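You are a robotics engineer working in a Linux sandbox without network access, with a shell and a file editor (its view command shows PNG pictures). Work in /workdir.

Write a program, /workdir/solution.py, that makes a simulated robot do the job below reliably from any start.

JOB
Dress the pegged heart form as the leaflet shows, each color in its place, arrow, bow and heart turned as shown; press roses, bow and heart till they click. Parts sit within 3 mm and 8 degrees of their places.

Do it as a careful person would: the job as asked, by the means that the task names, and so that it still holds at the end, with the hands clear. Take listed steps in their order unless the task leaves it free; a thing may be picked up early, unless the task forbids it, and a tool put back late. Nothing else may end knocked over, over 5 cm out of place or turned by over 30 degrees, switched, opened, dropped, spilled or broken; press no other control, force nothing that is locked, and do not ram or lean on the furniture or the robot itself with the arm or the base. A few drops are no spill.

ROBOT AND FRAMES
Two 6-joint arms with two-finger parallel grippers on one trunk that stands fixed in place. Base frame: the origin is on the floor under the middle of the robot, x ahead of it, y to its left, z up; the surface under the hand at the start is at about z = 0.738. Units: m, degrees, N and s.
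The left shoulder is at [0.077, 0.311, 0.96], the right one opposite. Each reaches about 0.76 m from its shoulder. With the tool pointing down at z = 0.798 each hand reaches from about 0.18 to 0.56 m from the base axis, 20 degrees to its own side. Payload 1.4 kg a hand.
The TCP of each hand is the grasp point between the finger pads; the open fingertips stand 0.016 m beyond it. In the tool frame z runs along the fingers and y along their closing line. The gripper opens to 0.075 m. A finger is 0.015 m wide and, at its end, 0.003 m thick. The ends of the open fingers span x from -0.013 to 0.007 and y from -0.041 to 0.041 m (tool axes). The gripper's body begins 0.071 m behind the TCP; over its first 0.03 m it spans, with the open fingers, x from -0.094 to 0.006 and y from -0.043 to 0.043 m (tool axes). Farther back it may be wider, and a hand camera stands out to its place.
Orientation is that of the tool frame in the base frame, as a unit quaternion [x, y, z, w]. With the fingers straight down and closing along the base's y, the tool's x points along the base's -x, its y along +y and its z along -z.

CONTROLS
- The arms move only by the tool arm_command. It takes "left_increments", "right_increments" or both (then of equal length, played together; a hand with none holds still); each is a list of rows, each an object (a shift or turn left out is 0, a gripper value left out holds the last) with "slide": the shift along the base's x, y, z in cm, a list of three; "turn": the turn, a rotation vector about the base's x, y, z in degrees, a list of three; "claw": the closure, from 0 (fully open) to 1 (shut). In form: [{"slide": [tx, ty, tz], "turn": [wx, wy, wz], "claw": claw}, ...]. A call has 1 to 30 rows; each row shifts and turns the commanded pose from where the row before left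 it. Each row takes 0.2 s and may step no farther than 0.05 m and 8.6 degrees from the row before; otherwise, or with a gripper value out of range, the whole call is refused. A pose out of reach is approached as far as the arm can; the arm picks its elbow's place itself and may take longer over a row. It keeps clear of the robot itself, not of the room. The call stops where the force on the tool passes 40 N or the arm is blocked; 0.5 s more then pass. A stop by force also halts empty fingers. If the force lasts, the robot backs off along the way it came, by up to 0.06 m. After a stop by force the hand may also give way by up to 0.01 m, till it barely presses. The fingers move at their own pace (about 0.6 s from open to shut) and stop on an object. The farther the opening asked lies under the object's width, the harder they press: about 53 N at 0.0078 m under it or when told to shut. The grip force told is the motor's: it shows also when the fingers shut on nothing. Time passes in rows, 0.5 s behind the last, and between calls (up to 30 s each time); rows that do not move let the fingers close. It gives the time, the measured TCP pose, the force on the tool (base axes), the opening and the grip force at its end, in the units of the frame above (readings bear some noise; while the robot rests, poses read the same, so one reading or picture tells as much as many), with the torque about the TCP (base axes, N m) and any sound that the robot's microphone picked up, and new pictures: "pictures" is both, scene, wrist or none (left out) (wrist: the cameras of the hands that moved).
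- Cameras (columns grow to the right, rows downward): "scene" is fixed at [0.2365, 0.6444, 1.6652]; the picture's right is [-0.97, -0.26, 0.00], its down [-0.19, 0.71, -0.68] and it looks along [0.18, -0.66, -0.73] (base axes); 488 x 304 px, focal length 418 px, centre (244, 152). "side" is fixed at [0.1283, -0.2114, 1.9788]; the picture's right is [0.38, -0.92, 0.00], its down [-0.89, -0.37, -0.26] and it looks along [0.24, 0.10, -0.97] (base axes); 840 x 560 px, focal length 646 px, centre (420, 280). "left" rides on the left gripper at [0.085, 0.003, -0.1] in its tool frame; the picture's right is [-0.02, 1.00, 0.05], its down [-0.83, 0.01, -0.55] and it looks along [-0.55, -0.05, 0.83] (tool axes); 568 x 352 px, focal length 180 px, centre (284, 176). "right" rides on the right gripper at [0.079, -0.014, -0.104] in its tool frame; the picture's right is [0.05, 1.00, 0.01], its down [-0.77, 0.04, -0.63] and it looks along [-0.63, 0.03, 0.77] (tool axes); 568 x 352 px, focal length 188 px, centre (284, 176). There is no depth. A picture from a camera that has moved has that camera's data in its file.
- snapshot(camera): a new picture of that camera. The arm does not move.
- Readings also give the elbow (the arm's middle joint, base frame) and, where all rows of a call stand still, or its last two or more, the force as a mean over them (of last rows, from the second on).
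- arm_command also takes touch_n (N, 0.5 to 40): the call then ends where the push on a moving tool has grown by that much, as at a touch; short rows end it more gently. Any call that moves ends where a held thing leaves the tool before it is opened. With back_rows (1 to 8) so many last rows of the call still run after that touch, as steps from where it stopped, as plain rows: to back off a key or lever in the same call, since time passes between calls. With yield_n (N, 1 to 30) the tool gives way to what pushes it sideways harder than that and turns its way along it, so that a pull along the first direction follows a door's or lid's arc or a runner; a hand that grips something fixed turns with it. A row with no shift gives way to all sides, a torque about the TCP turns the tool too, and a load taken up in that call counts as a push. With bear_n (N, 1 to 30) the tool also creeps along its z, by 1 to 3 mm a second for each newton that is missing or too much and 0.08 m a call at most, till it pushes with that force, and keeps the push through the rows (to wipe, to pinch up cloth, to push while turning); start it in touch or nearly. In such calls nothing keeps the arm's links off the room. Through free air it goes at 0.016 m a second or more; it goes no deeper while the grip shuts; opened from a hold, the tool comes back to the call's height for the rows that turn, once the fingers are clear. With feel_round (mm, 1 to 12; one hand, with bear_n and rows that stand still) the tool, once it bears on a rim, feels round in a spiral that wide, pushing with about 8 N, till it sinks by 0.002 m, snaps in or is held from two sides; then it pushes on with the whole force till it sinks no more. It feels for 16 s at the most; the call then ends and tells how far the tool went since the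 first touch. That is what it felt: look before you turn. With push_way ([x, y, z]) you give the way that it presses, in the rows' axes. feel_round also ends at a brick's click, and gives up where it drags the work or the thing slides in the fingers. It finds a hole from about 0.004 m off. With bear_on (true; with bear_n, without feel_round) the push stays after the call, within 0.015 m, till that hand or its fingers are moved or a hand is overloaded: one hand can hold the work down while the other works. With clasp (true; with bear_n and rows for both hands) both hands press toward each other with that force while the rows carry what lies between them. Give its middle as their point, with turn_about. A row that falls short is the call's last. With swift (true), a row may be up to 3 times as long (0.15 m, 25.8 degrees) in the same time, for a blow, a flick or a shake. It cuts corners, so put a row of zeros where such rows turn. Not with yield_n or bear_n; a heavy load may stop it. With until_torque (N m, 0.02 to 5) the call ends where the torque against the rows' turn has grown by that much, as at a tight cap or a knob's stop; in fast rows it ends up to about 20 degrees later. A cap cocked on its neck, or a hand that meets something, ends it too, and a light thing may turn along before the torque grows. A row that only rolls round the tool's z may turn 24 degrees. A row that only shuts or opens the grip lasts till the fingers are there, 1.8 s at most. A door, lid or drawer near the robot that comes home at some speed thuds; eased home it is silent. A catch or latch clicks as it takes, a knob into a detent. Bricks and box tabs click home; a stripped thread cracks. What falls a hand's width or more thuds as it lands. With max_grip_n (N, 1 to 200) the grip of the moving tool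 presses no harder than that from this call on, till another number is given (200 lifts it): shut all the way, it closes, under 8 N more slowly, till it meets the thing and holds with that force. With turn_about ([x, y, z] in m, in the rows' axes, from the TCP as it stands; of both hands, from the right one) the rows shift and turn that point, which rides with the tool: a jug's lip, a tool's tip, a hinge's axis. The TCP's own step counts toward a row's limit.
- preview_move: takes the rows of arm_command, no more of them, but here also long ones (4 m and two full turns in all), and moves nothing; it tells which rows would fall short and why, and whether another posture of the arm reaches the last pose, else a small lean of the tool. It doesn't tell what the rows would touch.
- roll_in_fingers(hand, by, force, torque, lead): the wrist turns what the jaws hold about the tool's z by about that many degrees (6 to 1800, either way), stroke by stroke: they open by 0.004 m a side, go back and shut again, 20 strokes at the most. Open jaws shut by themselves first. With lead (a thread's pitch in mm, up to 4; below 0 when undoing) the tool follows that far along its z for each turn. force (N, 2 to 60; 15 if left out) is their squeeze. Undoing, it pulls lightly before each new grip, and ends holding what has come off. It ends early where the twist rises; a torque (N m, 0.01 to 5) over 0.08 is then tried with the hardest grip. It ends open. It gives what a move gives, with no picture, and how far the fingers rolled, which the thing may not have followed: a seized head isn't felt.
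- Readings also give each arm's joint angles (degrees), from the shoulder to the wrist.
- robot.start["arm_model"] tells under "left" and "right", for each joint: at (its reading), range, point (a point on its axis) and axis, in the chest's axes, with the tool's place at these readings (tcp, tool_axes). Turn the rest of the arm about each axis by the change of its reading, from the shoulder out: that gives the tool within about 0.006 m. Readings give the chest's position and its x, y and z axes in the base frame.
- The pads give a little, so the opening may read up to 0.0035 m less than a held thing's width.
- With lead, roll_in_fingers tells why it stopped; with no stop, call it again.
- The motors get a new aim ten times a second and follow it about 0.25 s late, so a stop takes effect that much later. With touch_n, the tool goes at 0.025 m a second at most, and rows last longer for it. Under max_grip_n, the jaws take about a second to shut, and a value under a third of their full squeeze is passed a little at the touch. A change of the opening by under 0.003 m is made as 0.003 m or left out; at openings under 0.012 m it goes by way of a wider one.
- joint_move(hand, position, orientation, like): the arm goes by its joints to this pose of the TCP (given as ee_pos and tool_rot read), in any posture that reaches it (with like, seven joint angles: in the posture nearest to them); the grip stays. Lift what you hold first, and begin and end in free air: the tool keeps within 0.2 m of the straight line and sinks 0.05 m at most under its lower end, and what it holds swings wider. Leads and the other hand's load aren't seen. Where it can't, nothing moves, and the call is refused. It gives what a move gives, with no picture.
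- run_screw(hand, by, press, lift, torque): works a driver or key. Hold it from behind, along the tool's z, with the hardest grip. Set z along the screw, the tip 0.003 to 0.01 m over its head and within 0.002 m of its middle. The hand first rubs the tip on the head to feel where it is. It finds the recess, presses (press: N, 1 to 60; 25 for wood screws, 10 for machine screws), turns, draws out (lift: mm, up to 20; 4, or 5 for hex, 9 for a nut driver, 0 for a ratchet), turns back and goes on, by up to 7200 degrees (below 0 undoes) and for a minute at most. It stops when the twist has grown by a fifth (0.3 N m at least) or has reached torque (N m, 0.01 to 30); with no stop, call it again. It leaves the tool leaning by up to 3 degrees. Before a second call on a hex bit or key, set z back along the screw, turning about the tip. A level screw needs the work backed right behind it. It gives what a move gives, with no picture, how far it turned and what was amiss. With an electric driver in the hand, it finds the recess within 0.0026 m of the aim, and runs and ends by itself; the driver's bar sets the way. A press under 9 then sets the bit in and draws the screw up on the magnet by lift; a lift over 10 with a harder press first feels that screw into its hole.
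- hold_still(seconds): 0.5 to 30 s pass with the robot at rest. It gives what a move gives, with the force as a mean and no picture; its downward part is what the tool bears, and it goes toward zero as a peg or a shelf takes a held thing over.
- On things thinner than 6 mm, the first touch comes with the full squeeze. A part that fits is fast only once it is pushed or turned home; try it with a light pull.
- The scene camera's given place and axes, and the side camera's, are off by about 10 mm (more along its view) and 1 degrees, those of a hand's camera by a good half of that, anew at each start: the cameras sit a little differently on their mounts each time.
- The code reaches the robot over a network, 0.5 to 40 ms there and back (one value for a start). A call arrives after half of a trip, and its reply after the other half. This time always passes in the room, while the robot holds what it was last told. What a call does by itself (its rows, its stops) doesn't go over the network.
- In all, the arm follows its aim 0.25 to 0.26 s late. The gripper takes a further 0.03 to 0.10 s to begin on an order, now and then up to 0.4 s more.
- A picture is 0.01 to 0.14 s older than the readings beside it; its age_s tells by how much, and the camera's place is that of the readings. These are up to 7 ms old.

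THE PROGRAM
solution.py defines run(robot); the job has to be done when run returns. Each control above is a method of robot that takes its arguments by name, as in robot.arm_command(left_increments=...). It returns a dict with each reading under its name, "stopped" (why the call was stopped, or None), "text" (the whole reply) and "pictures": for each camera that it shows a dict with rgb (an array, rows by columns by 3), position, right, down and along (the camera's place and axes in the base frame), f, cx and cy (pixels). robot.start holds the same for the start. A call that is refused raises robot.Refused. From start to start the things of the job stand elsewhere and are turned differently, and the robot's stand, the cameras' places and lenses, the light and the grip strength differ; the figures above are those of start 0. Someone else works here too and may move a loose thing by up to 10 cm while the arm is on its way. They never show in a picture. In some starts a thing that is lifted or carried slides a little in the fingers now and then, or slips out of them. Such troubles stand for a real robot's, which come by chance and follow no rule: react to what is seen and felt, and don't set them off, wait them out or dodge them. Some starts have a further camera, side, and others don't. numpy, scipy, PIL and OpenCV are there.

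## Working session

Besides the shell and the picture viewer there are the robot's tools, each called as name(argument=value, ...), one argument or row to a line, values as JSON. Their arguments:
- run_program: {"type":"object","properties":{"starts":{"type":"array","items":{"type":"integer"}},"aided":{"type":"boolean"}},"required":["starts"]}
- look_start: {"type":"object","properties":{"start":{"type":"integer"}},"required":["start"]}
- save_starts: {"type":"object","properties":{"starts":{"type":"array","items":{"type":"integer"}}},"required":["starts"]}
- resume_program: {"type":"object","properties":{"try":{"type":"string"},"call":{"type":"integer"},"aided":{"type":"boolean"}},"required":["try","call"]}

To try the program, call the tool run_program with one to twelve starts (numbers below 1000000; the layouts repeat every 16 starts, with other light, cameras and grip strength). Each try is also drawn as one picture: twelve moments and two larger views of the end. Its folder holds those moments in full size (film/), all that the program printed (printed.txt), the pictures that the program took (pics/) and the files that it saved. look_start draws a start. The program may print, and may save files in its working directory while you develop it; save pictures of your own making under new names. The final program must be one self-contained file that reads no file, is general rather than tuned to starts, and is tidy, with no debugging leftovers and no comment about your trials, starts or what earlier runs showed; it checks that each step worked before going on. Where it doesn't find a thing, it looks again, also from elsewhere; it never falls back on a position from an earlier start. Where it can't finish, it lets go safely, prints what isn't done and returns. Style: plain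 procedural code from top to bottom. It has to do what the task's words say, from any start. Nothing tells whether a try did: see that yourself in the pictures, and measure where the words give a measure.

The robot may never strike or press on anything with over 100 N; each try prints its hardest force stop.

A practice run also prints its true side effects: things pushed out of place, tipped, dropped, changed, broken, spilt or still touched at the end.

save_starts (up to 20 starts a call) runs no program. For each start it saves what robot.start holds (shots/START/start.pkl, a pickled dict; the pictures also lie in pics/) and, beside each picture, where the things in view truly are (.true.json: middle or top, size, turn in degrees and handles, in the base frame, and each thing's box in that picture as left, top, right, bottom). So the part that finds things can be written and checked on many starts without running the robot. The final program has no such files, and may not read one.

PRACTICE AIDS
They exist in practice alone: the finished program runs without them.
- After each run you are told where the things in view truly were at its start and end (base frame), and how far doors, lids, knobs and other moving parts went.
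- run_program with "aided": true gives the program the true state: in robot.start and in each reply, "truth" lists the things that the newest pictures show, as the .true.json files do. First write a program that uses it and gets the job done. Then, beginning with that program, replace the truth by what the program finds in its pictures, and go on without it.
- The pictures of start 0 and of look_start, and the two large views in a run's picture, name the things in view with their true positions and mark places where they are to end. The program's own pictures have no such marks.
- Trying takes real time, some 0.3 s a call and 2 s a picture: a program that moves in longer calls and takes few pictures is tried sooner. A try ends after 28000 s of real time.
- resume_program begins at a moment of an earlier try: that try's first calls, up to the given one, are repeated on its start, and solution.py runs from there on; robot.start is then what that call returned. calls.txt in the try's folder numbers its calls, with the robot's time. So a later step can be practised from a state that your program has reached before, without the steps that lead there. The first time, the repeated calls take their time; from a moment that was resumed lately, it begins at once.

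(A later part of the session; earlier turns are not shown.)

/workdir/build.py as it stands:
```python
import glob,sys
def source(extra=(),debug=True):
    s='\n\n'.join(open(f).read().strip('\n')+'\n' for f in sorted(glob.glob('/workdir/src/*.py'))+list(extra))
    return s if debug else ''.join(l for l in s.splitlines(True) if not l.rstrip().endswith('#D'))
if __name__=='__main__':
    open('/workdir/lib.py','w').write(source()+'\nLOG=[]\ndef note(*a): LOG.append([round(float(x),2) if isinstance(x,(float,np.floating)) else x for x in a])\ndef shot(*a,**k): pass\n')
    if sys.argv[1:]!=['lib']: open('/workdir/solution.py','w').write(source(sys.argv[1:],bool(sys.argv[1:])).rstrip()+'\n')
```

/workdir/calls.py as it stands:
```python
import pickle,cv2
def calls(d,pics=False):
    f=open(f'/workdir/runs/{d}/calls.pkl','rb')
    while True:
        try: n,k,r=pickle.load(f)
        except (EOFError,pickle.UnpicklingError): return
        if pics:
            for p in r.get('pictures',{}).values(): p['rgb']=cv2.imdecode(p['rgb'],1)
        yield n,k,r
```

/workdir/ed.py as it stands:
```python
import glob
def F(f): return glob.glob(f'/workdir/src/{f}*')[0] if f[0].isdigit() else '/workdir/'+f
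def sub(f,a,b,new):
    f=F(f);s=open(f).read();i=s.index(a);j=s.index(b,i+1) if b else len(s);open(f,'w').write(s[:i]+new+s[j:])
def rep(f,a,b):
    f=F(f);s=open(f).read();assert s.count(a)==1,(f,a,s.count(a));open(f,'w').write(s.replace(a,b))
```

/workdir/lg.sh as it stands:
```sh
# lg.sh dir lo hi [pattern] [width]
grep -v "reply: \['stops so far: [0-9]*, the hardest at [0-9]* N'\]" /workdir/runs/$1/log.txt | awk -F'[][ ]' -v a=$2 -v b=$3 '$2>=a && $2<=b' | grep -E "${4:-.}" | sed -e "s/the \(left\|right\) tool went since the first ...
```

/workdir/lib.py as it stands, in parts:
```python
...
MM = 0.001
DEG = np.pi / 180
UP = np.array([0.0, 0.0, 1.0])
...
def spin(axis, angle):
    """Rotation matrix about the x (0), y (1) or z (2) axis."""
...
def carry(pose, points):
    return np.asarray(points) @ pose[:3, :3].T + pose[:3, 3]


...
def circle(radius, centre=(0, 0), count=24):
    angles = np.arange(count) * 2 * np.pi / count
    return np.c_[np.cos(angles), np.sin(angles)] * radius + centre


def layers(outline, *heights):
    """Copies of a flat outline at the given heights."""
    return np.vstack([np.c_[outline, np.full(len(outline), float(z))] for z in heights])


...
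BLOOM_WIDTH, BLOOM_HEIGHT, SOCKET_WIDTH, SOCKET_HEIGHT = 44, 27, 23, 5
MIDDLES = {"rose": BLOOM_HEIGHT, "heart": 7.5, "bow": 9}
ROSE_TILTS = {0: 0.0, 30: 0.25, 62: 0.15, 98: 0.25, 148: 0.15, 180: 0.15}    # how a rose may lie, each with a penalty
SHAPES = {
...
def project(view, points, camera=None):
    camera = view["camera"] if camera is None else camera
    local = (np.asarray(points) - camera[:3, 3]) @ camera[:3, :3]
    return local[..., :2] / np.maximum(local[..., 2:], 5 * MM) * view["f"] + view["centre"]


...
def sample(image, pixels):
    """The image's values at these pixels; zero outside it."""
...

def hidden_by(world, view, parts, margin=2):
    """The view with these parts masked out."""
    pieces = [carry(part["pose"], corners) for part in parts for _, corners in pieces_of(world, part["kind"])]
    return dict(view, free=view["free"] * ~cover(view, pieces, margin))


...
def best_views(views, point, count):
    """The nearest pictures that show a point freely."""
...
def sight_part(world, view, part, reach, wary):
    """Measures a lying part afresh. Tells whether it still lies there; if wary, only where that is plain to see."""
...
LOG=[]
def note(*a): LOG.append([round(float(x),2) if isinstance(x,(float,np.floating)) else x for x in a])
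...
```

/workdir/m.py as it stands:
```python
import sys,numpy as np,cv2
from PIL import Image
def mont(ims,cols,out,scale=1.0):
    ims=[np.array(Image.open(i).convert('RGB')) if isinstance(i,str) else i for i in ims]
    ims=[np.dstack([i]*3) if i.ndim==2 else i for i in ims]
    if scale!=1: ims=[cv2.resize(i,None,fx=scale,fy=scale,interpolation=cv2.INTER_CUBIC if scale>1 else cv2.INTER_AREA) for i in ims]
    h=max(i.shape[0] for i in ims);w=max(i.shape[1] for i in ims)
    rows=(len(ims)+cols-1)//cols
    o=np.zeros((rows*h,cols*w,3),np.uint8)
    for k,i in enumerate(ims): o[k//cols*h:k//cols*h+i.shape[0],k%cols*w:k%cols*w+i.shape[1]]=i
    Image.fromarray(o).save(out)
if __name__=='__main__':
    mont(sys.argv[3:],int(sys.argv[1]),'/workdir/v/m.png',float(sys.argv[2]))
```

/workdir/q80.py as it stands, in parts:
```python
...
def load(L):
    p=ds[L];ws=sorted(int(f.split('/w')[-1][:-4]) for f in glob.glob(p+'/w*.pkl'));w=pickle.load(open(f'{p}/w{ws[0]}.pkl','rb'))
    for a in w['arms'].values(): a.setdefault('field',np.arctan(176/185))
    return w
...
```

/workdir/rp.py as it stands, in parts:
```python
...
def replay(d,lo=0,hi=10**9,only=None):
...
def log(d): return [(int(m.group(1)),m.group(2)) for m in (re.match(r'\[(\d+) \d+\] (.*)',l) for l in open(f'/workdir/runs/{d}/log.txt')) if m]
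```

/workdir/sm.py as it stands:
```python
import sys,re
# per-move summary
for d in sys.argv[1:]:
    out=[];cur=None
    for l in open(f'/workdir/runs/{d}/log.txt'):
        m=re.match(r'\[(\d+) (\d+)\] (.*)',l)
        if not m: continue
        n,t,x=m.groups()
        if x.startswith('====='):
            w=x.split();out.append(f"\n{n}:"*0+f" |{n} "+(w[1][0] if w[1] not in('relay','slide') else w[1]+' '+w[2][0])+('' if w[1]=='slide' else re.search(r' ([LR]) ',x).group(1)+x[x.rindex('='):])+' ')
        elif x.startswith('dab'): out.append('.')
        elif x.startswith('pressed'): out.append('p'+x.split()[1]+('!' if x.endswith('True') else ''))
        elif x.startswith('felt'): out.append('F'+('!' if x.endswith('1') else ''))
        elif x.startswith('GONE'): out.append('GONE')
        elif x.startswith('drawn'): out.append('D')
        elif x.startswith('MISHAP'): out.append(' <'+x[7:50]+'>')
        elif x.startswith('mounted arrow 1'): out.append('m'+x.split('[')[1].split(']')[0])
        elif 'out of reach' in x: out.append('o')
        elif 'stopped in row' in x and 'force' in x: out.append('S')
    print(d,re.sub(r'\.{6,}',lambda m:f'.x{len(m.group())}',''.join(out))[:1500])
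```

View /workdir/v/m.png

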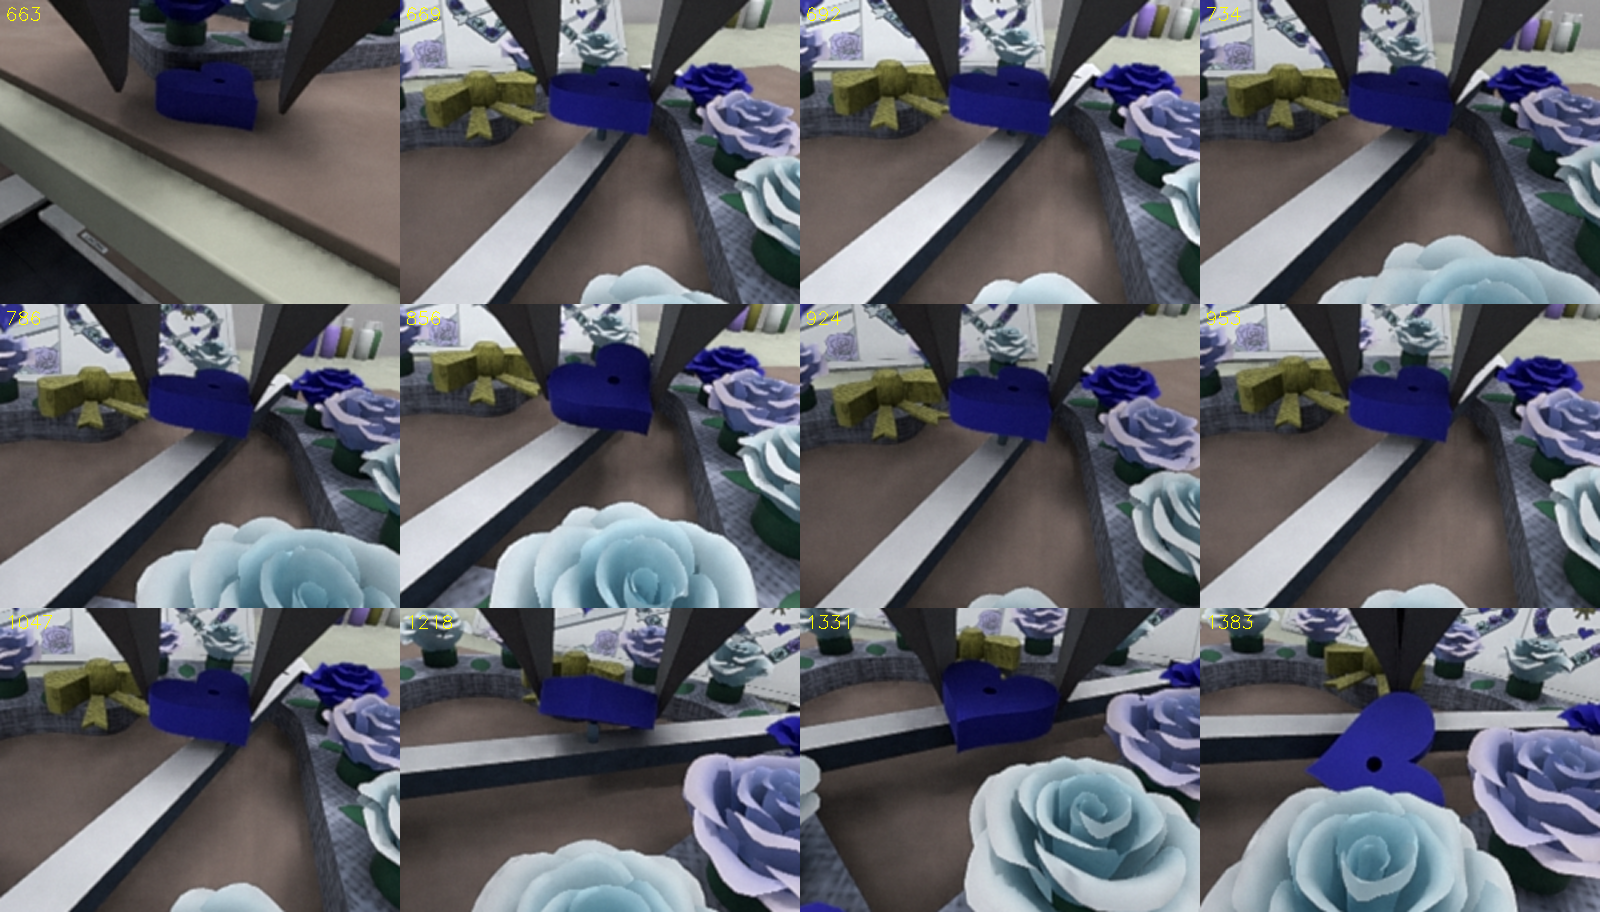

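```bash
cd /workdir && python3 build.py dev.py
```

```text
(no output)
```

run_program(
  starts=[5000],
  aided=true,
)

```text
start 5000: the program ran to its end; ended at 1133 s after 509 calls; force stops 0; side effects: none; picture: runs/039_start5000/film.png
truly, at the start (base frame, m): pegged heart form middle [0.491, 0.018, 0.767], turned -46.0 degrees; cupid arrow middle [0.651, -0.314, 0.763], turned 42.0 degrees; pop-on rose middle [0.325, 0.244, 0.771], turned 23.0 degrees; pop-on rose middle [0.586, 0.499, 0.762], turned 129.0 degrees; pop-on rose middle [0.191, 0.282, 0.771], turned -170.0 degrees; pop-on rose middle [0.24, 0.217, 0.771], turned -21.0 degrees; pop-on rose middle [0.308, 0.17, 0.771], turned -161.0 degrees; pop-on rose middle [0.267, 0.12, 0.771], turned -36.0 degrees; pop-on rose middle [0.437, 0.274, 0.771], turned 74.0 degrees; pop-on rose middle [0.332, 0.32, 0.771], turned -150.0 degrees; pop-on rose middle [0.322, 0.432, 0.762], turned -146.0 degrees; pop-on rose middle [0.496, 0.413, 0.762], turned -56.0 degrees; pop-on rose middle [0.255, 0.331, 0.771], turned -20.0 degrees; ribbon bow middle [0.661, -0.145, 0.761], turned -80.0 degrees; pop-on heart middle [0.473, -0.213, 0.76], turned -28.0 degrees; wreath project board middle [0.483, 0.021, 0.748], turned -60.0 degrees
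truly, at the end (base frame, m): pegged heart form middle [0.49, 0.018, 0.767], turned -46.0 degrees; cupid arrow middle [0.513, 0.004, 0.783], turned -22.0 degrees; pop-on rose middle [0.574, -0.069, 0.792], turned -19.0 degrees; pop-on rose middle [0.401, -0.066, 0.792], turned 149.0 degrees; pop-on rose middle [0.408, 0.106, 0.792], turned -152.0 degrees; pop-on rose middle [0.403, -0.009, 0.792], turned -23.0 degrees; pop-on rose middle [0.639, 0.014, 0.792], turned 167.0 degrees; pop-on rose middle [0.459, -0.068, 0.792], turned -112.0 degrees; pop-on rose middle [0.494, 0.166, 0.792], turned 72.0 degrees; pop-on rose middle [0.543, 0.14, 0.792], turned -163.0 degrees; pop-on rose middle [0.517, -0.069, 0.792], turned -132.0 degrees; pop-on rose middle [0.614, 0.065, 0.792], turned -115.0 degrees; pop-on rose middle [0.439, 0.153, 0.792], turned 85.0 degrees; ribbon bow middle [0.553, 0.079, 0.781], turned -46.0 degrees; pop-on heart middle [0.518, 0.005, 0.792], turned -22.0 degrees
The form is dressed.
```

```bash
cd /workdir && python3 sm.py 039_start5000 | cut -c1-900; n=$(grep "===== heart" runs/039_start5000/log.txt | head -1 | tr -d '[' | cut -d' ' -f1); ./lg.sh 039_start5000 $n 505 . 190 | head -60; ls runs/039_start5000/w*.pkl | tr '\n' ' '
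```

```text
039_start5000  |90 rR=1.3 ..p19! |113 rL=1.5 GONE |134 relay rL=3.9 [31.82  3.37] 0.0  |147 rR=0.6 .x9p19! |177 relay rL=3.3 [40.04 37.49] 0.0  |207 rL=0.9 .x7p12! |233 cR=3.8 ..p12..p19! |261 cL=0.6 .p19! |282 cR=0.6 .p19! |304 cL=2.7 ..p12! |324 pL=3.0 .p12! |341 pL=1.2 .p12! |358 pL=3.2 .p12! |375 pL=2.7 .p12! |393 aR=1.8 Fm2.16 |418 bR=35.4  |418 relay bR=14.7 [32.36 17.91] 0.0 GONE |435 bR=35.8  |435 relay bR=19.6 [34.24 12.8 ] 0.0  |453 bL=3.8 ....p12! |474 hR=1.3 .p19!
[474 1058] mounted bow 1 [0.] 0.642
[474 1058] ===== heart [ 46.1 -22.58] R tilt25>25 roll-23>-40 w45 x-6 bank0 =1.3
[478 1068] sight [-2.36 0.28 -0.27] 0.8551 [-0.83 -0.08 -1.77 0.25] 1.0
[479 1070] sight [0.21 0.46 0.1 ] 0.8267 [ 0.64 0.31 -0.2 -0.01] 1.0
[479 1070] over [ 2.66 -1.92 0.4 ] 14.9274
[479 1070] steered 0 [0. 0.16 0. 0.42 0.18 0.03]
[480 1072] sight [-0. -0.14 0.01] 0.8155 [ 1.06 -0.49 -0.62 0.8 ] 0.9293
[480 1072] down [-3.96 -1.22 -0.48 0.06 0.47 -1.07]
[481 1073] steered 1 [0. 0.33 0. 0.21 0.59 0.61]
[482 1074] grip [-0.1 0.71 -0.04] 0.8613 [ 0.15 0.84 -0.35 -0. 0.85 0.04] 0.9286 slide 1.1767 0.0447 true tilt 0 yaw -28.0 mine 0.2
[485 1080] grip [0.03 0.13 0.03] 0.8678 [ 0.1 0.92 -0.02 -0. 1.1 2.29] 0.7887 slide 1.8734 0.0447 true tilt 1 yaw -24.0 mine 0.9
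[485 1080] form [ 4.47 -0.11 -0.09 -0.01 0.23 0.19] 0.8313
[486 1082] grip [-0.01 -1.12 -0.09] 0.9312 [-3.8 -1.16 1.85 0. 0.19 -3.58] 0.9452 slide 2.9738 0.0447 true tilt 2 yaw -26.0 mine 0.9
[486 1082] form [-1.44 0.94 0.14 -0.11 0.11 0.08] 0.7982
[486 1082] before [-6.08 -1.32 10.36 -0.16 0.97 -3.02]
[489 1087] steered 3 [0. 0.27 0. 0.81 0.12 0.9 ]
[490 1089] dab [-1.1 0.08] [-2.15 -1.27 -6.19] 1.9
[492 1092] reply: ['heard: snap']
[492 1092] pressed 19 [ 1.8 0.2 18.3] -8.6955 True
[495 1096] mounted heart 1 [0.] 0.8835
runs/039_start5000/w113.pkl runs/039_start5000/w126.pkl runs/039_start5000/w134.pkl runs/039_start5000/w147.pkl runs/039_start5000/w177.pkl runs/039_start5000/w207.pkl runs/039_start5000/w233.pkl runs/039_start5000/w261.pkl runs/039_start5000/w282.pkl runs/039_start5000/w304.pkl runs/039_start5000/w324.pkl runs/039_start5000/w341.pkl runs/039_start5000/w358.pkl runs/039_start5000/w375.pkl runs/039_start5000/w393.pkl runs/039_start5000/w418.pkl runs/039_start5000/w435.pkl runs/039_start5000/w453.pkl runs/039_start5000/w474.pkl runs/039_start5000/w495.pkl runs/039_start5000/w90.pkl 
```

```bash
cd /workdir && cat > e60.py <<'E'
def run(robot):
    for t in robot.start['truth']:
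        if 'heart' in t['name'] or 'arrow' in t['name']: print(t)
E
python3 build.py dev.py e60.py; cat > q97.py <<'E'
import sys,glob,cv2
from m import mont
d=sys.argv[1];ims=[]
for i in sys.argv[2:]:
    f=glob.glob(f'runs/{d}/pics/{int(i):03d}_*.png')[0]
    im=cv2.imread(f)[::-1,::-1,::-1][130:300,190:390];im=cv2.resize(im,None,fx=2,fy=2,interpolation=cv2.INTER_CUBIC);cv2.putText(im,i,(5,20),0,.6,(255,255,0));ims.append(im)
mont(ims,min(4,len(ims)),'v/m.png')
E
rm -f v/m.png; python3 q97.py 038_start5000 595 596 597 601 659 661 662 663
```

```text
(no output)
```

resume_program(
  try="038_start5000",
  call=661,
  aided=true,
)

```text
start 5000: the program ran to its end; ended at 1458 s after 0 calls; force stops 0; side effects: rose heart is still touched; picture: runs/040_start5000/film.png
truly, at the start (base frame, m): pegged heart form middle [0.491, 0.018, 0.767], turned -46.0 degrees; cupid arrow middle [0.651, -0.314, 0.763], turned 42.0 degrees; pop-on rose middle [0.325, 0.244, 0.771], turned 23.0 degrees; pop-on rose middle [0.586, 0.499, 0.762], turned 129.0 degrees; pop-on rose middle [0.191, 0.282, 0.771], turned -170.0 degrees; pop-on rose middle [0.24, 0.217, 0.771], turned -21.0 degrees; pop-on rose middle [0.308, 0.17, 0.771], turned -161.0 degrees; pop-on rose middle [0.267, 0.12, 0.771], turned -36.0 degrees; pop-on rose middle [0.437, 0.274, 0.771], turned 74.0 degrees; pop-on rose middle [0.332, 0.32, 0.771], turned -150.0 degrees; pop-on rose middle [0.322, 0.432, 0.762], turned -146.0 degrees; pop-on rose middle [0.496, 0.413, 0.762], turned -56.0 degrees; pop-on rose middle [0.255, 0.331, 0.771], turned -20.0 degrees; ribbon bow middle [0.661, -0.145, 0.761], turned -80.0 degrees; pop-on heart middle [0.473, -0.213, 0.76], turned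 -28.0 degrees; wreath project board middle [0.483, 0.021, 0.748], turned -60.0 degrees
truly, at the end (base frame, m): pegged heart form middle [0.497, 0.019, 0.767], turned -45.0 degrees; cupid arrow middle [0.521, 0.007, 0.783], turned -21.0 degrees; pop-on rose middle [0.583, -0.066, 0.792], turned -17.0 degrees; pop-on rose middle [0.412, 0.105, 0.792], turned 53.0 degrees; pop-on rose middle [0.41, -0.067, 0.792], turned 175.0 degrees; pop-on rose middle [0.41, -0.01, 0.792], turned -23.0 degrees; pop-on rose middle [0.645, 0.019, 0.792], turned 167.0 degrees; pop-on rose middle [0.468, -0.067, 0.792], turned -81.0 degrees; pop-on rose middle [0.497, 0.168, 0.792], turned 72.0 degrees; pop-on rose middle [0.547, 0.142, 0.792], turned -166.0 degrees; pop-on rose middle [0.525, -0.067, 0.792], turned -145.0 degrees; pop-on rose middle [0.62, 0.069, 0.792], turned -117.0 degrees; pop-on rose middle [0.442, 0.153, 0.792], turned 86.0 degrees; ribbon bow middle [0.557, 0.082, 0.781], turned -45.0 degrees; pop-on heart middle [0.514, 0.01, 0.801], turned 111.0 degrees; wreath project board middle [0.483, 0.021, 0.748], turned -60.0 degrees
{'name': 'pegged heart form', 'centre': [0.497, 0.019, 0.767], 'size': [0.312, 0.289, 0.03], 'yaw': -45.0, 'tilt': 0, 'foot_top_z': [0.752, 0.782]}
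{'name': 'cupid arrow', 'centre': [0.521, 0.007, 0.783], 'size': [0.34, 0.042, 0.021], 'yaw': -21.0, 'tilt': 0, 'foot_top_z': [0.772, 0.793]}
{'name': 'pop-on heart', 'centre': [0.514, 0.01, 0.801], 'size': [0.049, 0.049, 0.015], 'yaw': 111.0, 'tilt': 179, 'foot_top_z': [0.793, 0.809]}
```

View /workdir/v/m.png

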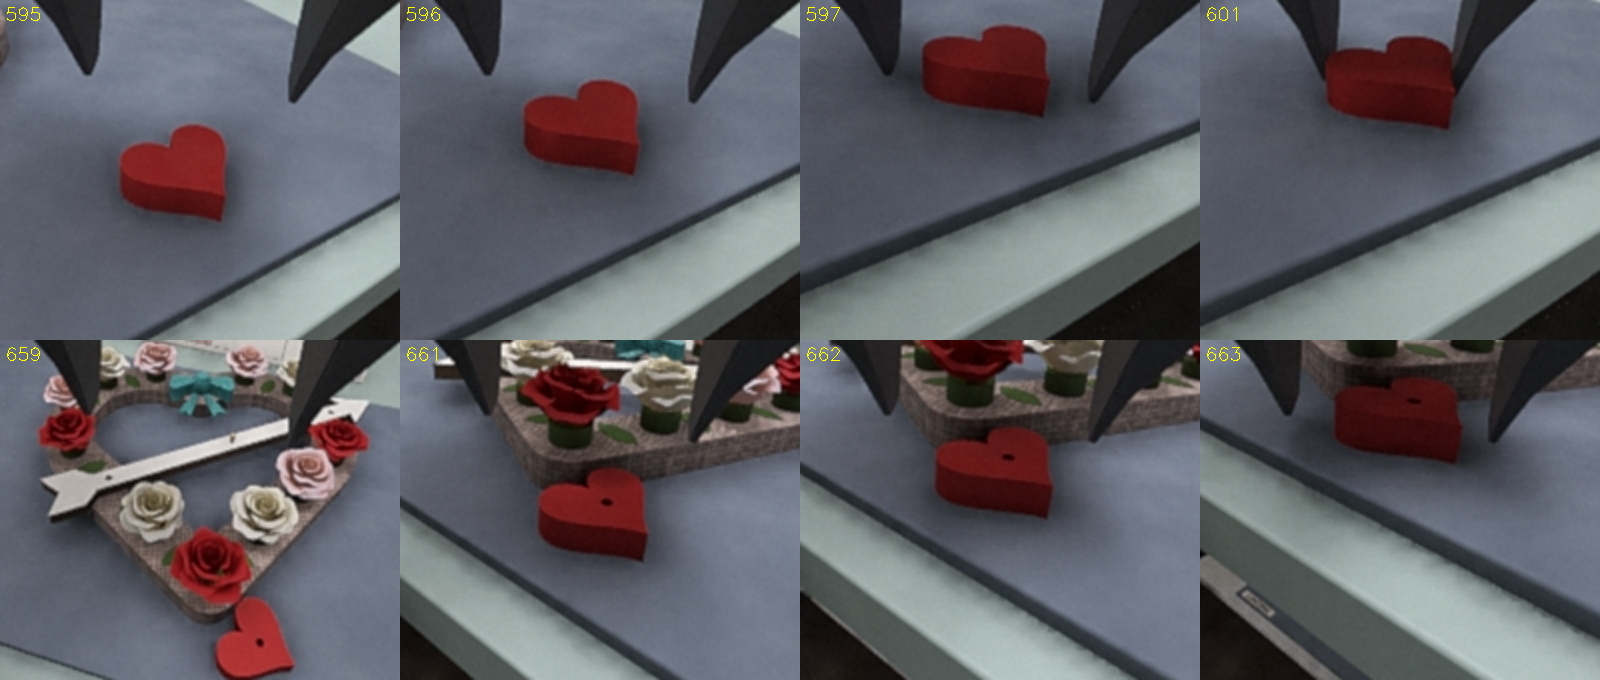

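```bash
cd /workdir && cat > q98.py <<'E'
import json,glob,os
for i in sorted(map(int,os.listdir('shots')),key=lambda i:(i%16,i)):
    o=[]
    for f in glob.glob(f'shots/{i}/pics/*.true.json'):
        for t in json.load(open(f))['things']:
            t.pop('box',None)
            if t not in o:o.append(t)
    print(i%16,i,len(o),[(t['name'].split()[-1],t['tilt'],t['centre'][:2]) for t in o if t.get('tilt',0)>8])
E
python3 q98.py; grep -l "left the tool\|has left the fingers" runs/0[23]*/printed.txt | wc -l;  ls -d runs/029* runs/03[0-8]* | wc -l; for d in runs/029* runs/03[0-8]*; do [ -f $d/log.txt ] && grep -B30 "MISHAP.*left the" $d/log.txt | grep "=====\|MISHAP" | grep -B1 "left the" | grep "=====" | cut -c1-50 | sed "s|^|$d |"; done
```

```text
0 0 16 []
0 16 16 []
0 900000 16 []
1 1 16 []
1 17 16 []
1 77777 16 []
1 900017 16 []
2 2 16 []
2 18 16 []
2 900034 16 []
3 3 16 [('rose', 180, [0.403, 0.36])]
3 19 16 [('rose', 180, [0.403, 0.36])]
3 35 16 [('rose', 180, [0.403, 0.36])]
3 900051 16 [('rose', 180, [0.403, 0.36])]
4 4 16 []
4 20 16 []
4 900068 16 []
5 5 15 []
5 21 16 []
5 900085 16 []
6 6 16 []
6 22 16 []
6 900102 16 []
7 7 16 []
7 23 16 []
7 900119 16 []
8 8 16 []
8 24 16 []
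8 900136 16 []
9 9 16 []
9 25 16 []
9 900153 16 []
10 10 16 []
10 26 16 []
10 900170 16 []
11 11 16 [('rose', 180, [0.249, 0.276])]
11 27 16 [('rose', 180, [0.249, 0.276])]
11 1003 16 [('rose', 180, [0.249, 0.276])]
11 900187 16 [('rose', 180, [0.248, 0.276])]
12 12 16 [('rose', 180, [0.43, 0.154])]
12 28 16 [('rose', 180, [0.43, 0.154])]
12 900204 16 [('rose', 180, [0.43, 0.154])]
13 13 16 [('rose', 180, [0.359, 0.121]), ('rose', 180, [0.523, 0.091])]
13 29 16 [('rose', 180, [0.359, 0.121]), ('rose', 180, [0.523, 0.091])]
13 45 16 [('rose', 180, [0.359, 0.121]), ('rose', 180, [0.523, 0.091])]
13 900221 16 [('rose', 180, [0.359, 0.121]), ('rose', 180, [0.523, 0.091])]
14 14 16 []
14 30 16 []
14 900238 16 []
15 15 16 []
15 31 16 []
15 900255 16 []
4
97
runs/035_start3033 [288 582] ===== pink rose [33.91  5.25] R tilt20>2
runs/035_start3033 [451 895] ===== arrow [ 30.84 -73.1 ] R tilt8>10 r
runs/036_start4007 [303 593] ===== pink rose [38.58  4.18] R tilt20>2
```

```bash
cd /workdir && sed -n 1,110p src/30_vision.py; cat W.py | head -20
```

```text
# ---------------------------------------------------------------- pictures

def project(view, points, camera=None):
    camera = view["camera"] if camera is None else camera
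    local = (np.asarray(points) - camera[:3, 3]) @ camera[:3, :3]
    return local[..., :2] / np.maximum(local[..., 2:], 5 * MM) * view["f"] + view["centre"]


def rays(view, pixels):
    flat = (np.asarray(pixels, float) - view["centre"]) / view["f"]
    return np.concatenate([flat, np.ones_like(flat[..., :1])], -1) @ view["camera"][:3, :3].T


def on_level(view, pixels, height):
    """Where the rays through these pixels meet a level plane."""
    eye, ways = view["camera"][:3, 3], rays(view, pixels)
    return eye + ways * (height - eye[2]) / np.minimum(ways[..., 2:], -1e-3)


def sample(image, pixels):
    """The image's values at these pixels; zero outside it."""
    pixels = np.asarray(pixels, np.float32)
    if not pixels.size:
        return np.zeros(pixels.shape[:-1] + image.shape[2:])
    values = cv2.remap(image, pixels.reshape(len(pixels), -1, 2), None, cv2.INTER_LINEAR)
    return values.reshape(pixels.shape[:-1] + image.shape[2:])


def cover(view, pieces, margin=0):
    """Mask of what convex pieces, given by their corners, hide in the picture."""
    mask = np.zeros(view["rgb"].shape[:2], np.uint8)
    for piece in pieces:
        if ((piece - view["camera"][:3, 3]) @ view["camera"][:3, 2]).max() > 0.02:
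            corners = np.clip(project(view, piece), -2000, 2000)
            cv2.fillConvexPoly(mask, cv2.convexHull(np.int32(np.round(corners * 8))), 1, shift=3)
    return cv2.dilate(mask, np.ones((2 * margin + 1,) * 2, np.uint8)) > 0


def gripper_pieces(arm):
    """The gripper as convex pieces in the tool frame."""
    half = arm["width"] / MM / 2
    tip = np.array([[8, 0, 14], [8, 2, 14], [-8, 0, 15], [-45, 0, -31], [8, 7, -15], [8, 0, -23]])
    root = np.array([[8, 7, -15], [8, 0, -15], [8, 25, -55], [8, 25, -72], [8, 0, -72], [-45, 0, -31],
                     [-68, 0, -65], [-68, 25, -72]])
    pieces = [(piece + [0, half, 0]) * [1, side, 1] for piece in (tip, root) for side in (1, -1)]
    pieces.append(box((7, -20), (-22 - half, 38 - half), (-65, -78)))
    pieces.append(np.vstack([box((-6, -80), (-52, 52), (-71, -113)), box((-14, -80), (-32, 32), (-170,))]))
    return [piece * [1, -arm["side"], 1] * MM for piece in pieces]


PLATE = [box((0, PLATE_FRONT), (y, y + 0.087), (-0.17, -0.09)) for y in np.arange(-5, 5) * 0.087]


def place_view(view, arm):
    """Sets the camera's pose, and the part of the picture that the gripper and the robot's plate leave free."""
    view["tool"] = true_pose(arm, view["joints"], view["slack"])
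    view["camera"] = view["tool"] @ arm["mount"]
    free = ~cover(view, [carry(view["tool"], piece) for piece in view["gripper"]], 2)
    if view["camera"][0, 3] < PLATE_FRONT + 0.01 or view["tool"][2, 3] > arm["chest"][2] - 0.1:
        free &= ~cover(view, [piece + arm["chest"] for piece in PLATE], 4)
    view["free"] = np.pad(free[2:-2, 2:-2], 2).astype(np.float32)


def look(arm):
    """The hand camera's picture at the present pose."""
    if arm["picture"] is None:
        stay(arm, picture=True)
    picture, arm["picture"] = arm["picture"], None
    view = dict(rgb=picture["rgb"], f=picture["f"], centre=np.array([picture["cx"], picture["cy"]]) - 0.5,
                hand=arm["name"], joints=arm["joints"], slack=arm["slack"], width=arm["width"],
                gripper=gripper_pieces(arm), balance=arm["balance"], maps={})
    place_view(view, arm)
    return view


BOARD_COLOUR = np.float32([110, 119, 129])
TINTS = {"green": (-0.6, 1, -0.4), "warm": (1, 0, -1), "red": (1, -0.5, -0.5), "teal": (-1, 0.6, 0.4)}


def tint(view, name):
    """Map of how strongly each pixel has a colour, whatever the brightness of the light."""
    if name not in view["maps"]:
        rgb = cv2.GaussianBlur(view["rgb"] * view["balance"], (0, 0), 0.6)
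        grey = rgb.mean(2)
        if name == "dark":
            values = -np.log(grey + 40)
        elif name == "dark green":
            values = tint(view, "green") - 0.5 * grey / (cv2.GaussianBlur(grey, (0, 0), 8) + 10)
        elif name == "pale":
            values = tint(view, "red") + 0.5 * grey / (cv2.GaussianBlur(grey, (0, 0), 12) + 10)
        else:
            values = rgb @ np.float32(TINTS[name]) / (cv2.GaussianBlur(grey, (0, 0), 4) + 10)
        view["maps"][name] = values.astype(np.float32)
    return view["maps"][name]


def ramp(values, start, end):
    return np.clip((values - start) / (end - start), 0, 1)


def material(view, name, pixels=None):
    """How surely these pixels, or all, show a material, by their colour beside the board's."""
    if "materials" not in view["maps"]:
        rgb = cv2.GaussianBlur(view["rgb"] * view["balance"] / BOARD_COLOUR, (0, 0), 0.6) + 0.05
        redness, blueness, light = np.log([rgb[..., 0] / rgb[..., 1], rgb[..., 2] / rgb[..., 1], rgb.mean(2)])
        hue, glare = redness + 0.6 * blueness, ramp((view["rgb"] + np.float32([0, 35, 35])).min(2), 245, 252)
        red, teal = ramp(redness, 0.6, 1.0), ramp(redness, -0.15, -0.35) * ramp(blueness - redness, -0.05, 0.1)
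        warm = np.maximum(ramp(redness - 0.15 * blueness + 0.05 * light, 0.05, 0.1), glare)
        warm *= ramp(light, -1.1, -0.8) * ramp(hue, -0.15, -0.08) * (1 - red)
from lib import *
import pickle,time,sys,glob
from tr import truth
from m import mont
np.set_printoptions(precision=2,suppress=True,linewidth=200)
src=open('dev.py').read();exec(src[src.index('def describe'):src.index('_shots=')]);exec(src[src.index('def show'):src.index('def true_tilt')])
import lib;lib.show=show;lib.true_tilt=lambda *a:0;lib.describe=describe
def W(i,gt=True):
    w=pickle.load(open(f'/workdir/runs/{"015" if i<8 else "016"}_start{i}/w0.pkl','rb'))
    if gt: w['truth']=truth_parts(w,truth(i))
    return w
def WB(i):
    w=W(i)
    for a in w['arms'].values(): balance_colours(w,a,w['views'])
    return w
COL=dict(red=(255,0,0),pink=(0,-130,200),pale=(255,255,0),teal=(0,255,255),socket=(0,255,0),ground=(70,90,70),board=(-30,-50,50))
def classes(v): return np.uint8(np.clip(sum(material(v,k)[...,None]*c for k,c in COL.items()),0,255))
def WB(i):
    w=W(i)
    for a in w['arms'].values(): balance_colours(w,a,w['views'])
```

```bash
cd /workdir && python3 - <<'E'
from ed import *
rep('15','''MIDDLES = {"rose": BLOOM_HEIGHT, "heart": 7.5, "bow": 9}
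''','''MIDDLES = {"rose": BLOOM_HEIGHT, "heart": 7.5, "bow": 9, "arrow": 0}
HEART_ON_EDGE = [spin(0, 90 * DEG) @ spin(2, turn * DEG) for turn in (46.6, -46.6, 180)]
''')
rep('50','''def hidden_by(''','''def shows_hole(world, views, pose):
    """Whether pictures show a hole in the upper face of a heart that lies flat, so that it is upside down."""
    top = carry(pose, UP * MIDDLES["heart"] * world["scale"] * MM) + UP * MIDDLES["heart"] * MM
    middle, ring = (top + layers(points, 0) * MM for points in (np.vstack([circle(1), circle(3)]), circle(7)))
    shades = [sample(view["rgb"], project(view, middle))[:, 0].min()
              / (1 + np.percentile(sample(view["rgb"], project(view, ring))[:, 0], 20))
              for view in best_views(views, top, 3)]
    note("hole", np.array(shades))  #D
    return np.median(shades or [1]) < 0.8


def hidden_by(''')
E
python3 build.py lib; cat > q99.py <<'E'
from rp import *
import lib,json
for d in sys.argv[1:]:
    L=log(d);n=[i for i,l in L if l.startswith('===== heart')]
    if not n: continue
    out=[]
    for i,w,k,r,v in replay(d,n[0]+1,n[0]+9):
        if v is not None and v['width']>0.055:
            p=[p for p in w['parts'] if p['kind']=='heart'][0]
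            if sight_part(w,v,p,0.016,False):
                lib.LOG.clear();shows_hole(w,[v],p['pose']);out.append(lib.LOG[-1][1])
    print(d,*out)
E
python3 q99.py $(cd runs; ls -d 035* 036*)
```

```text
035_start1610 [0.99] [0.98] [1.]
035_start3000 [0.99] [1.] [0.98]
035_start3002 [0.98] [0.99] [0.98]
035_start3018 [0.99] [0.98] [0.97]
035_start3024 [0.99] [1.] [1.13]
035_start3026 [0.98] [1.] [0.99]
035_start3027 [0.99] [1.02] [1.02]
035_start3028 [1.01] [1.02] [1.08]
035_start3029 [0.99] [0.96] [0.98]
035_start3031 [0.99] [1.05] [1.07]
035_start3033 [0.99] [0.99] [1.]
035_start3037 [0.99] [0.98] [0.99]
036_start4000 [1.01] [1.04] [1.1]
036_start4002 [0.95] [0.99] [0.98]
036_start4003 [1.] [1.01] [1.]
036_start4004 [0.98] [1.] [1.06]
036_start4005 [0.99] [0.98] [0.97]
036_start4006 [0.97] [0.96] [0.98]
036_start4007 [1.01] [1.06] [1.12]
036_start4009 [0.97] [0.93] [0.95]
036_start4011 [1.02] [1.02] [1.02]
036_start4013 [0.99] [1.] [1.01]
036_start4015 [0.99] [0.97] [0.99]
```

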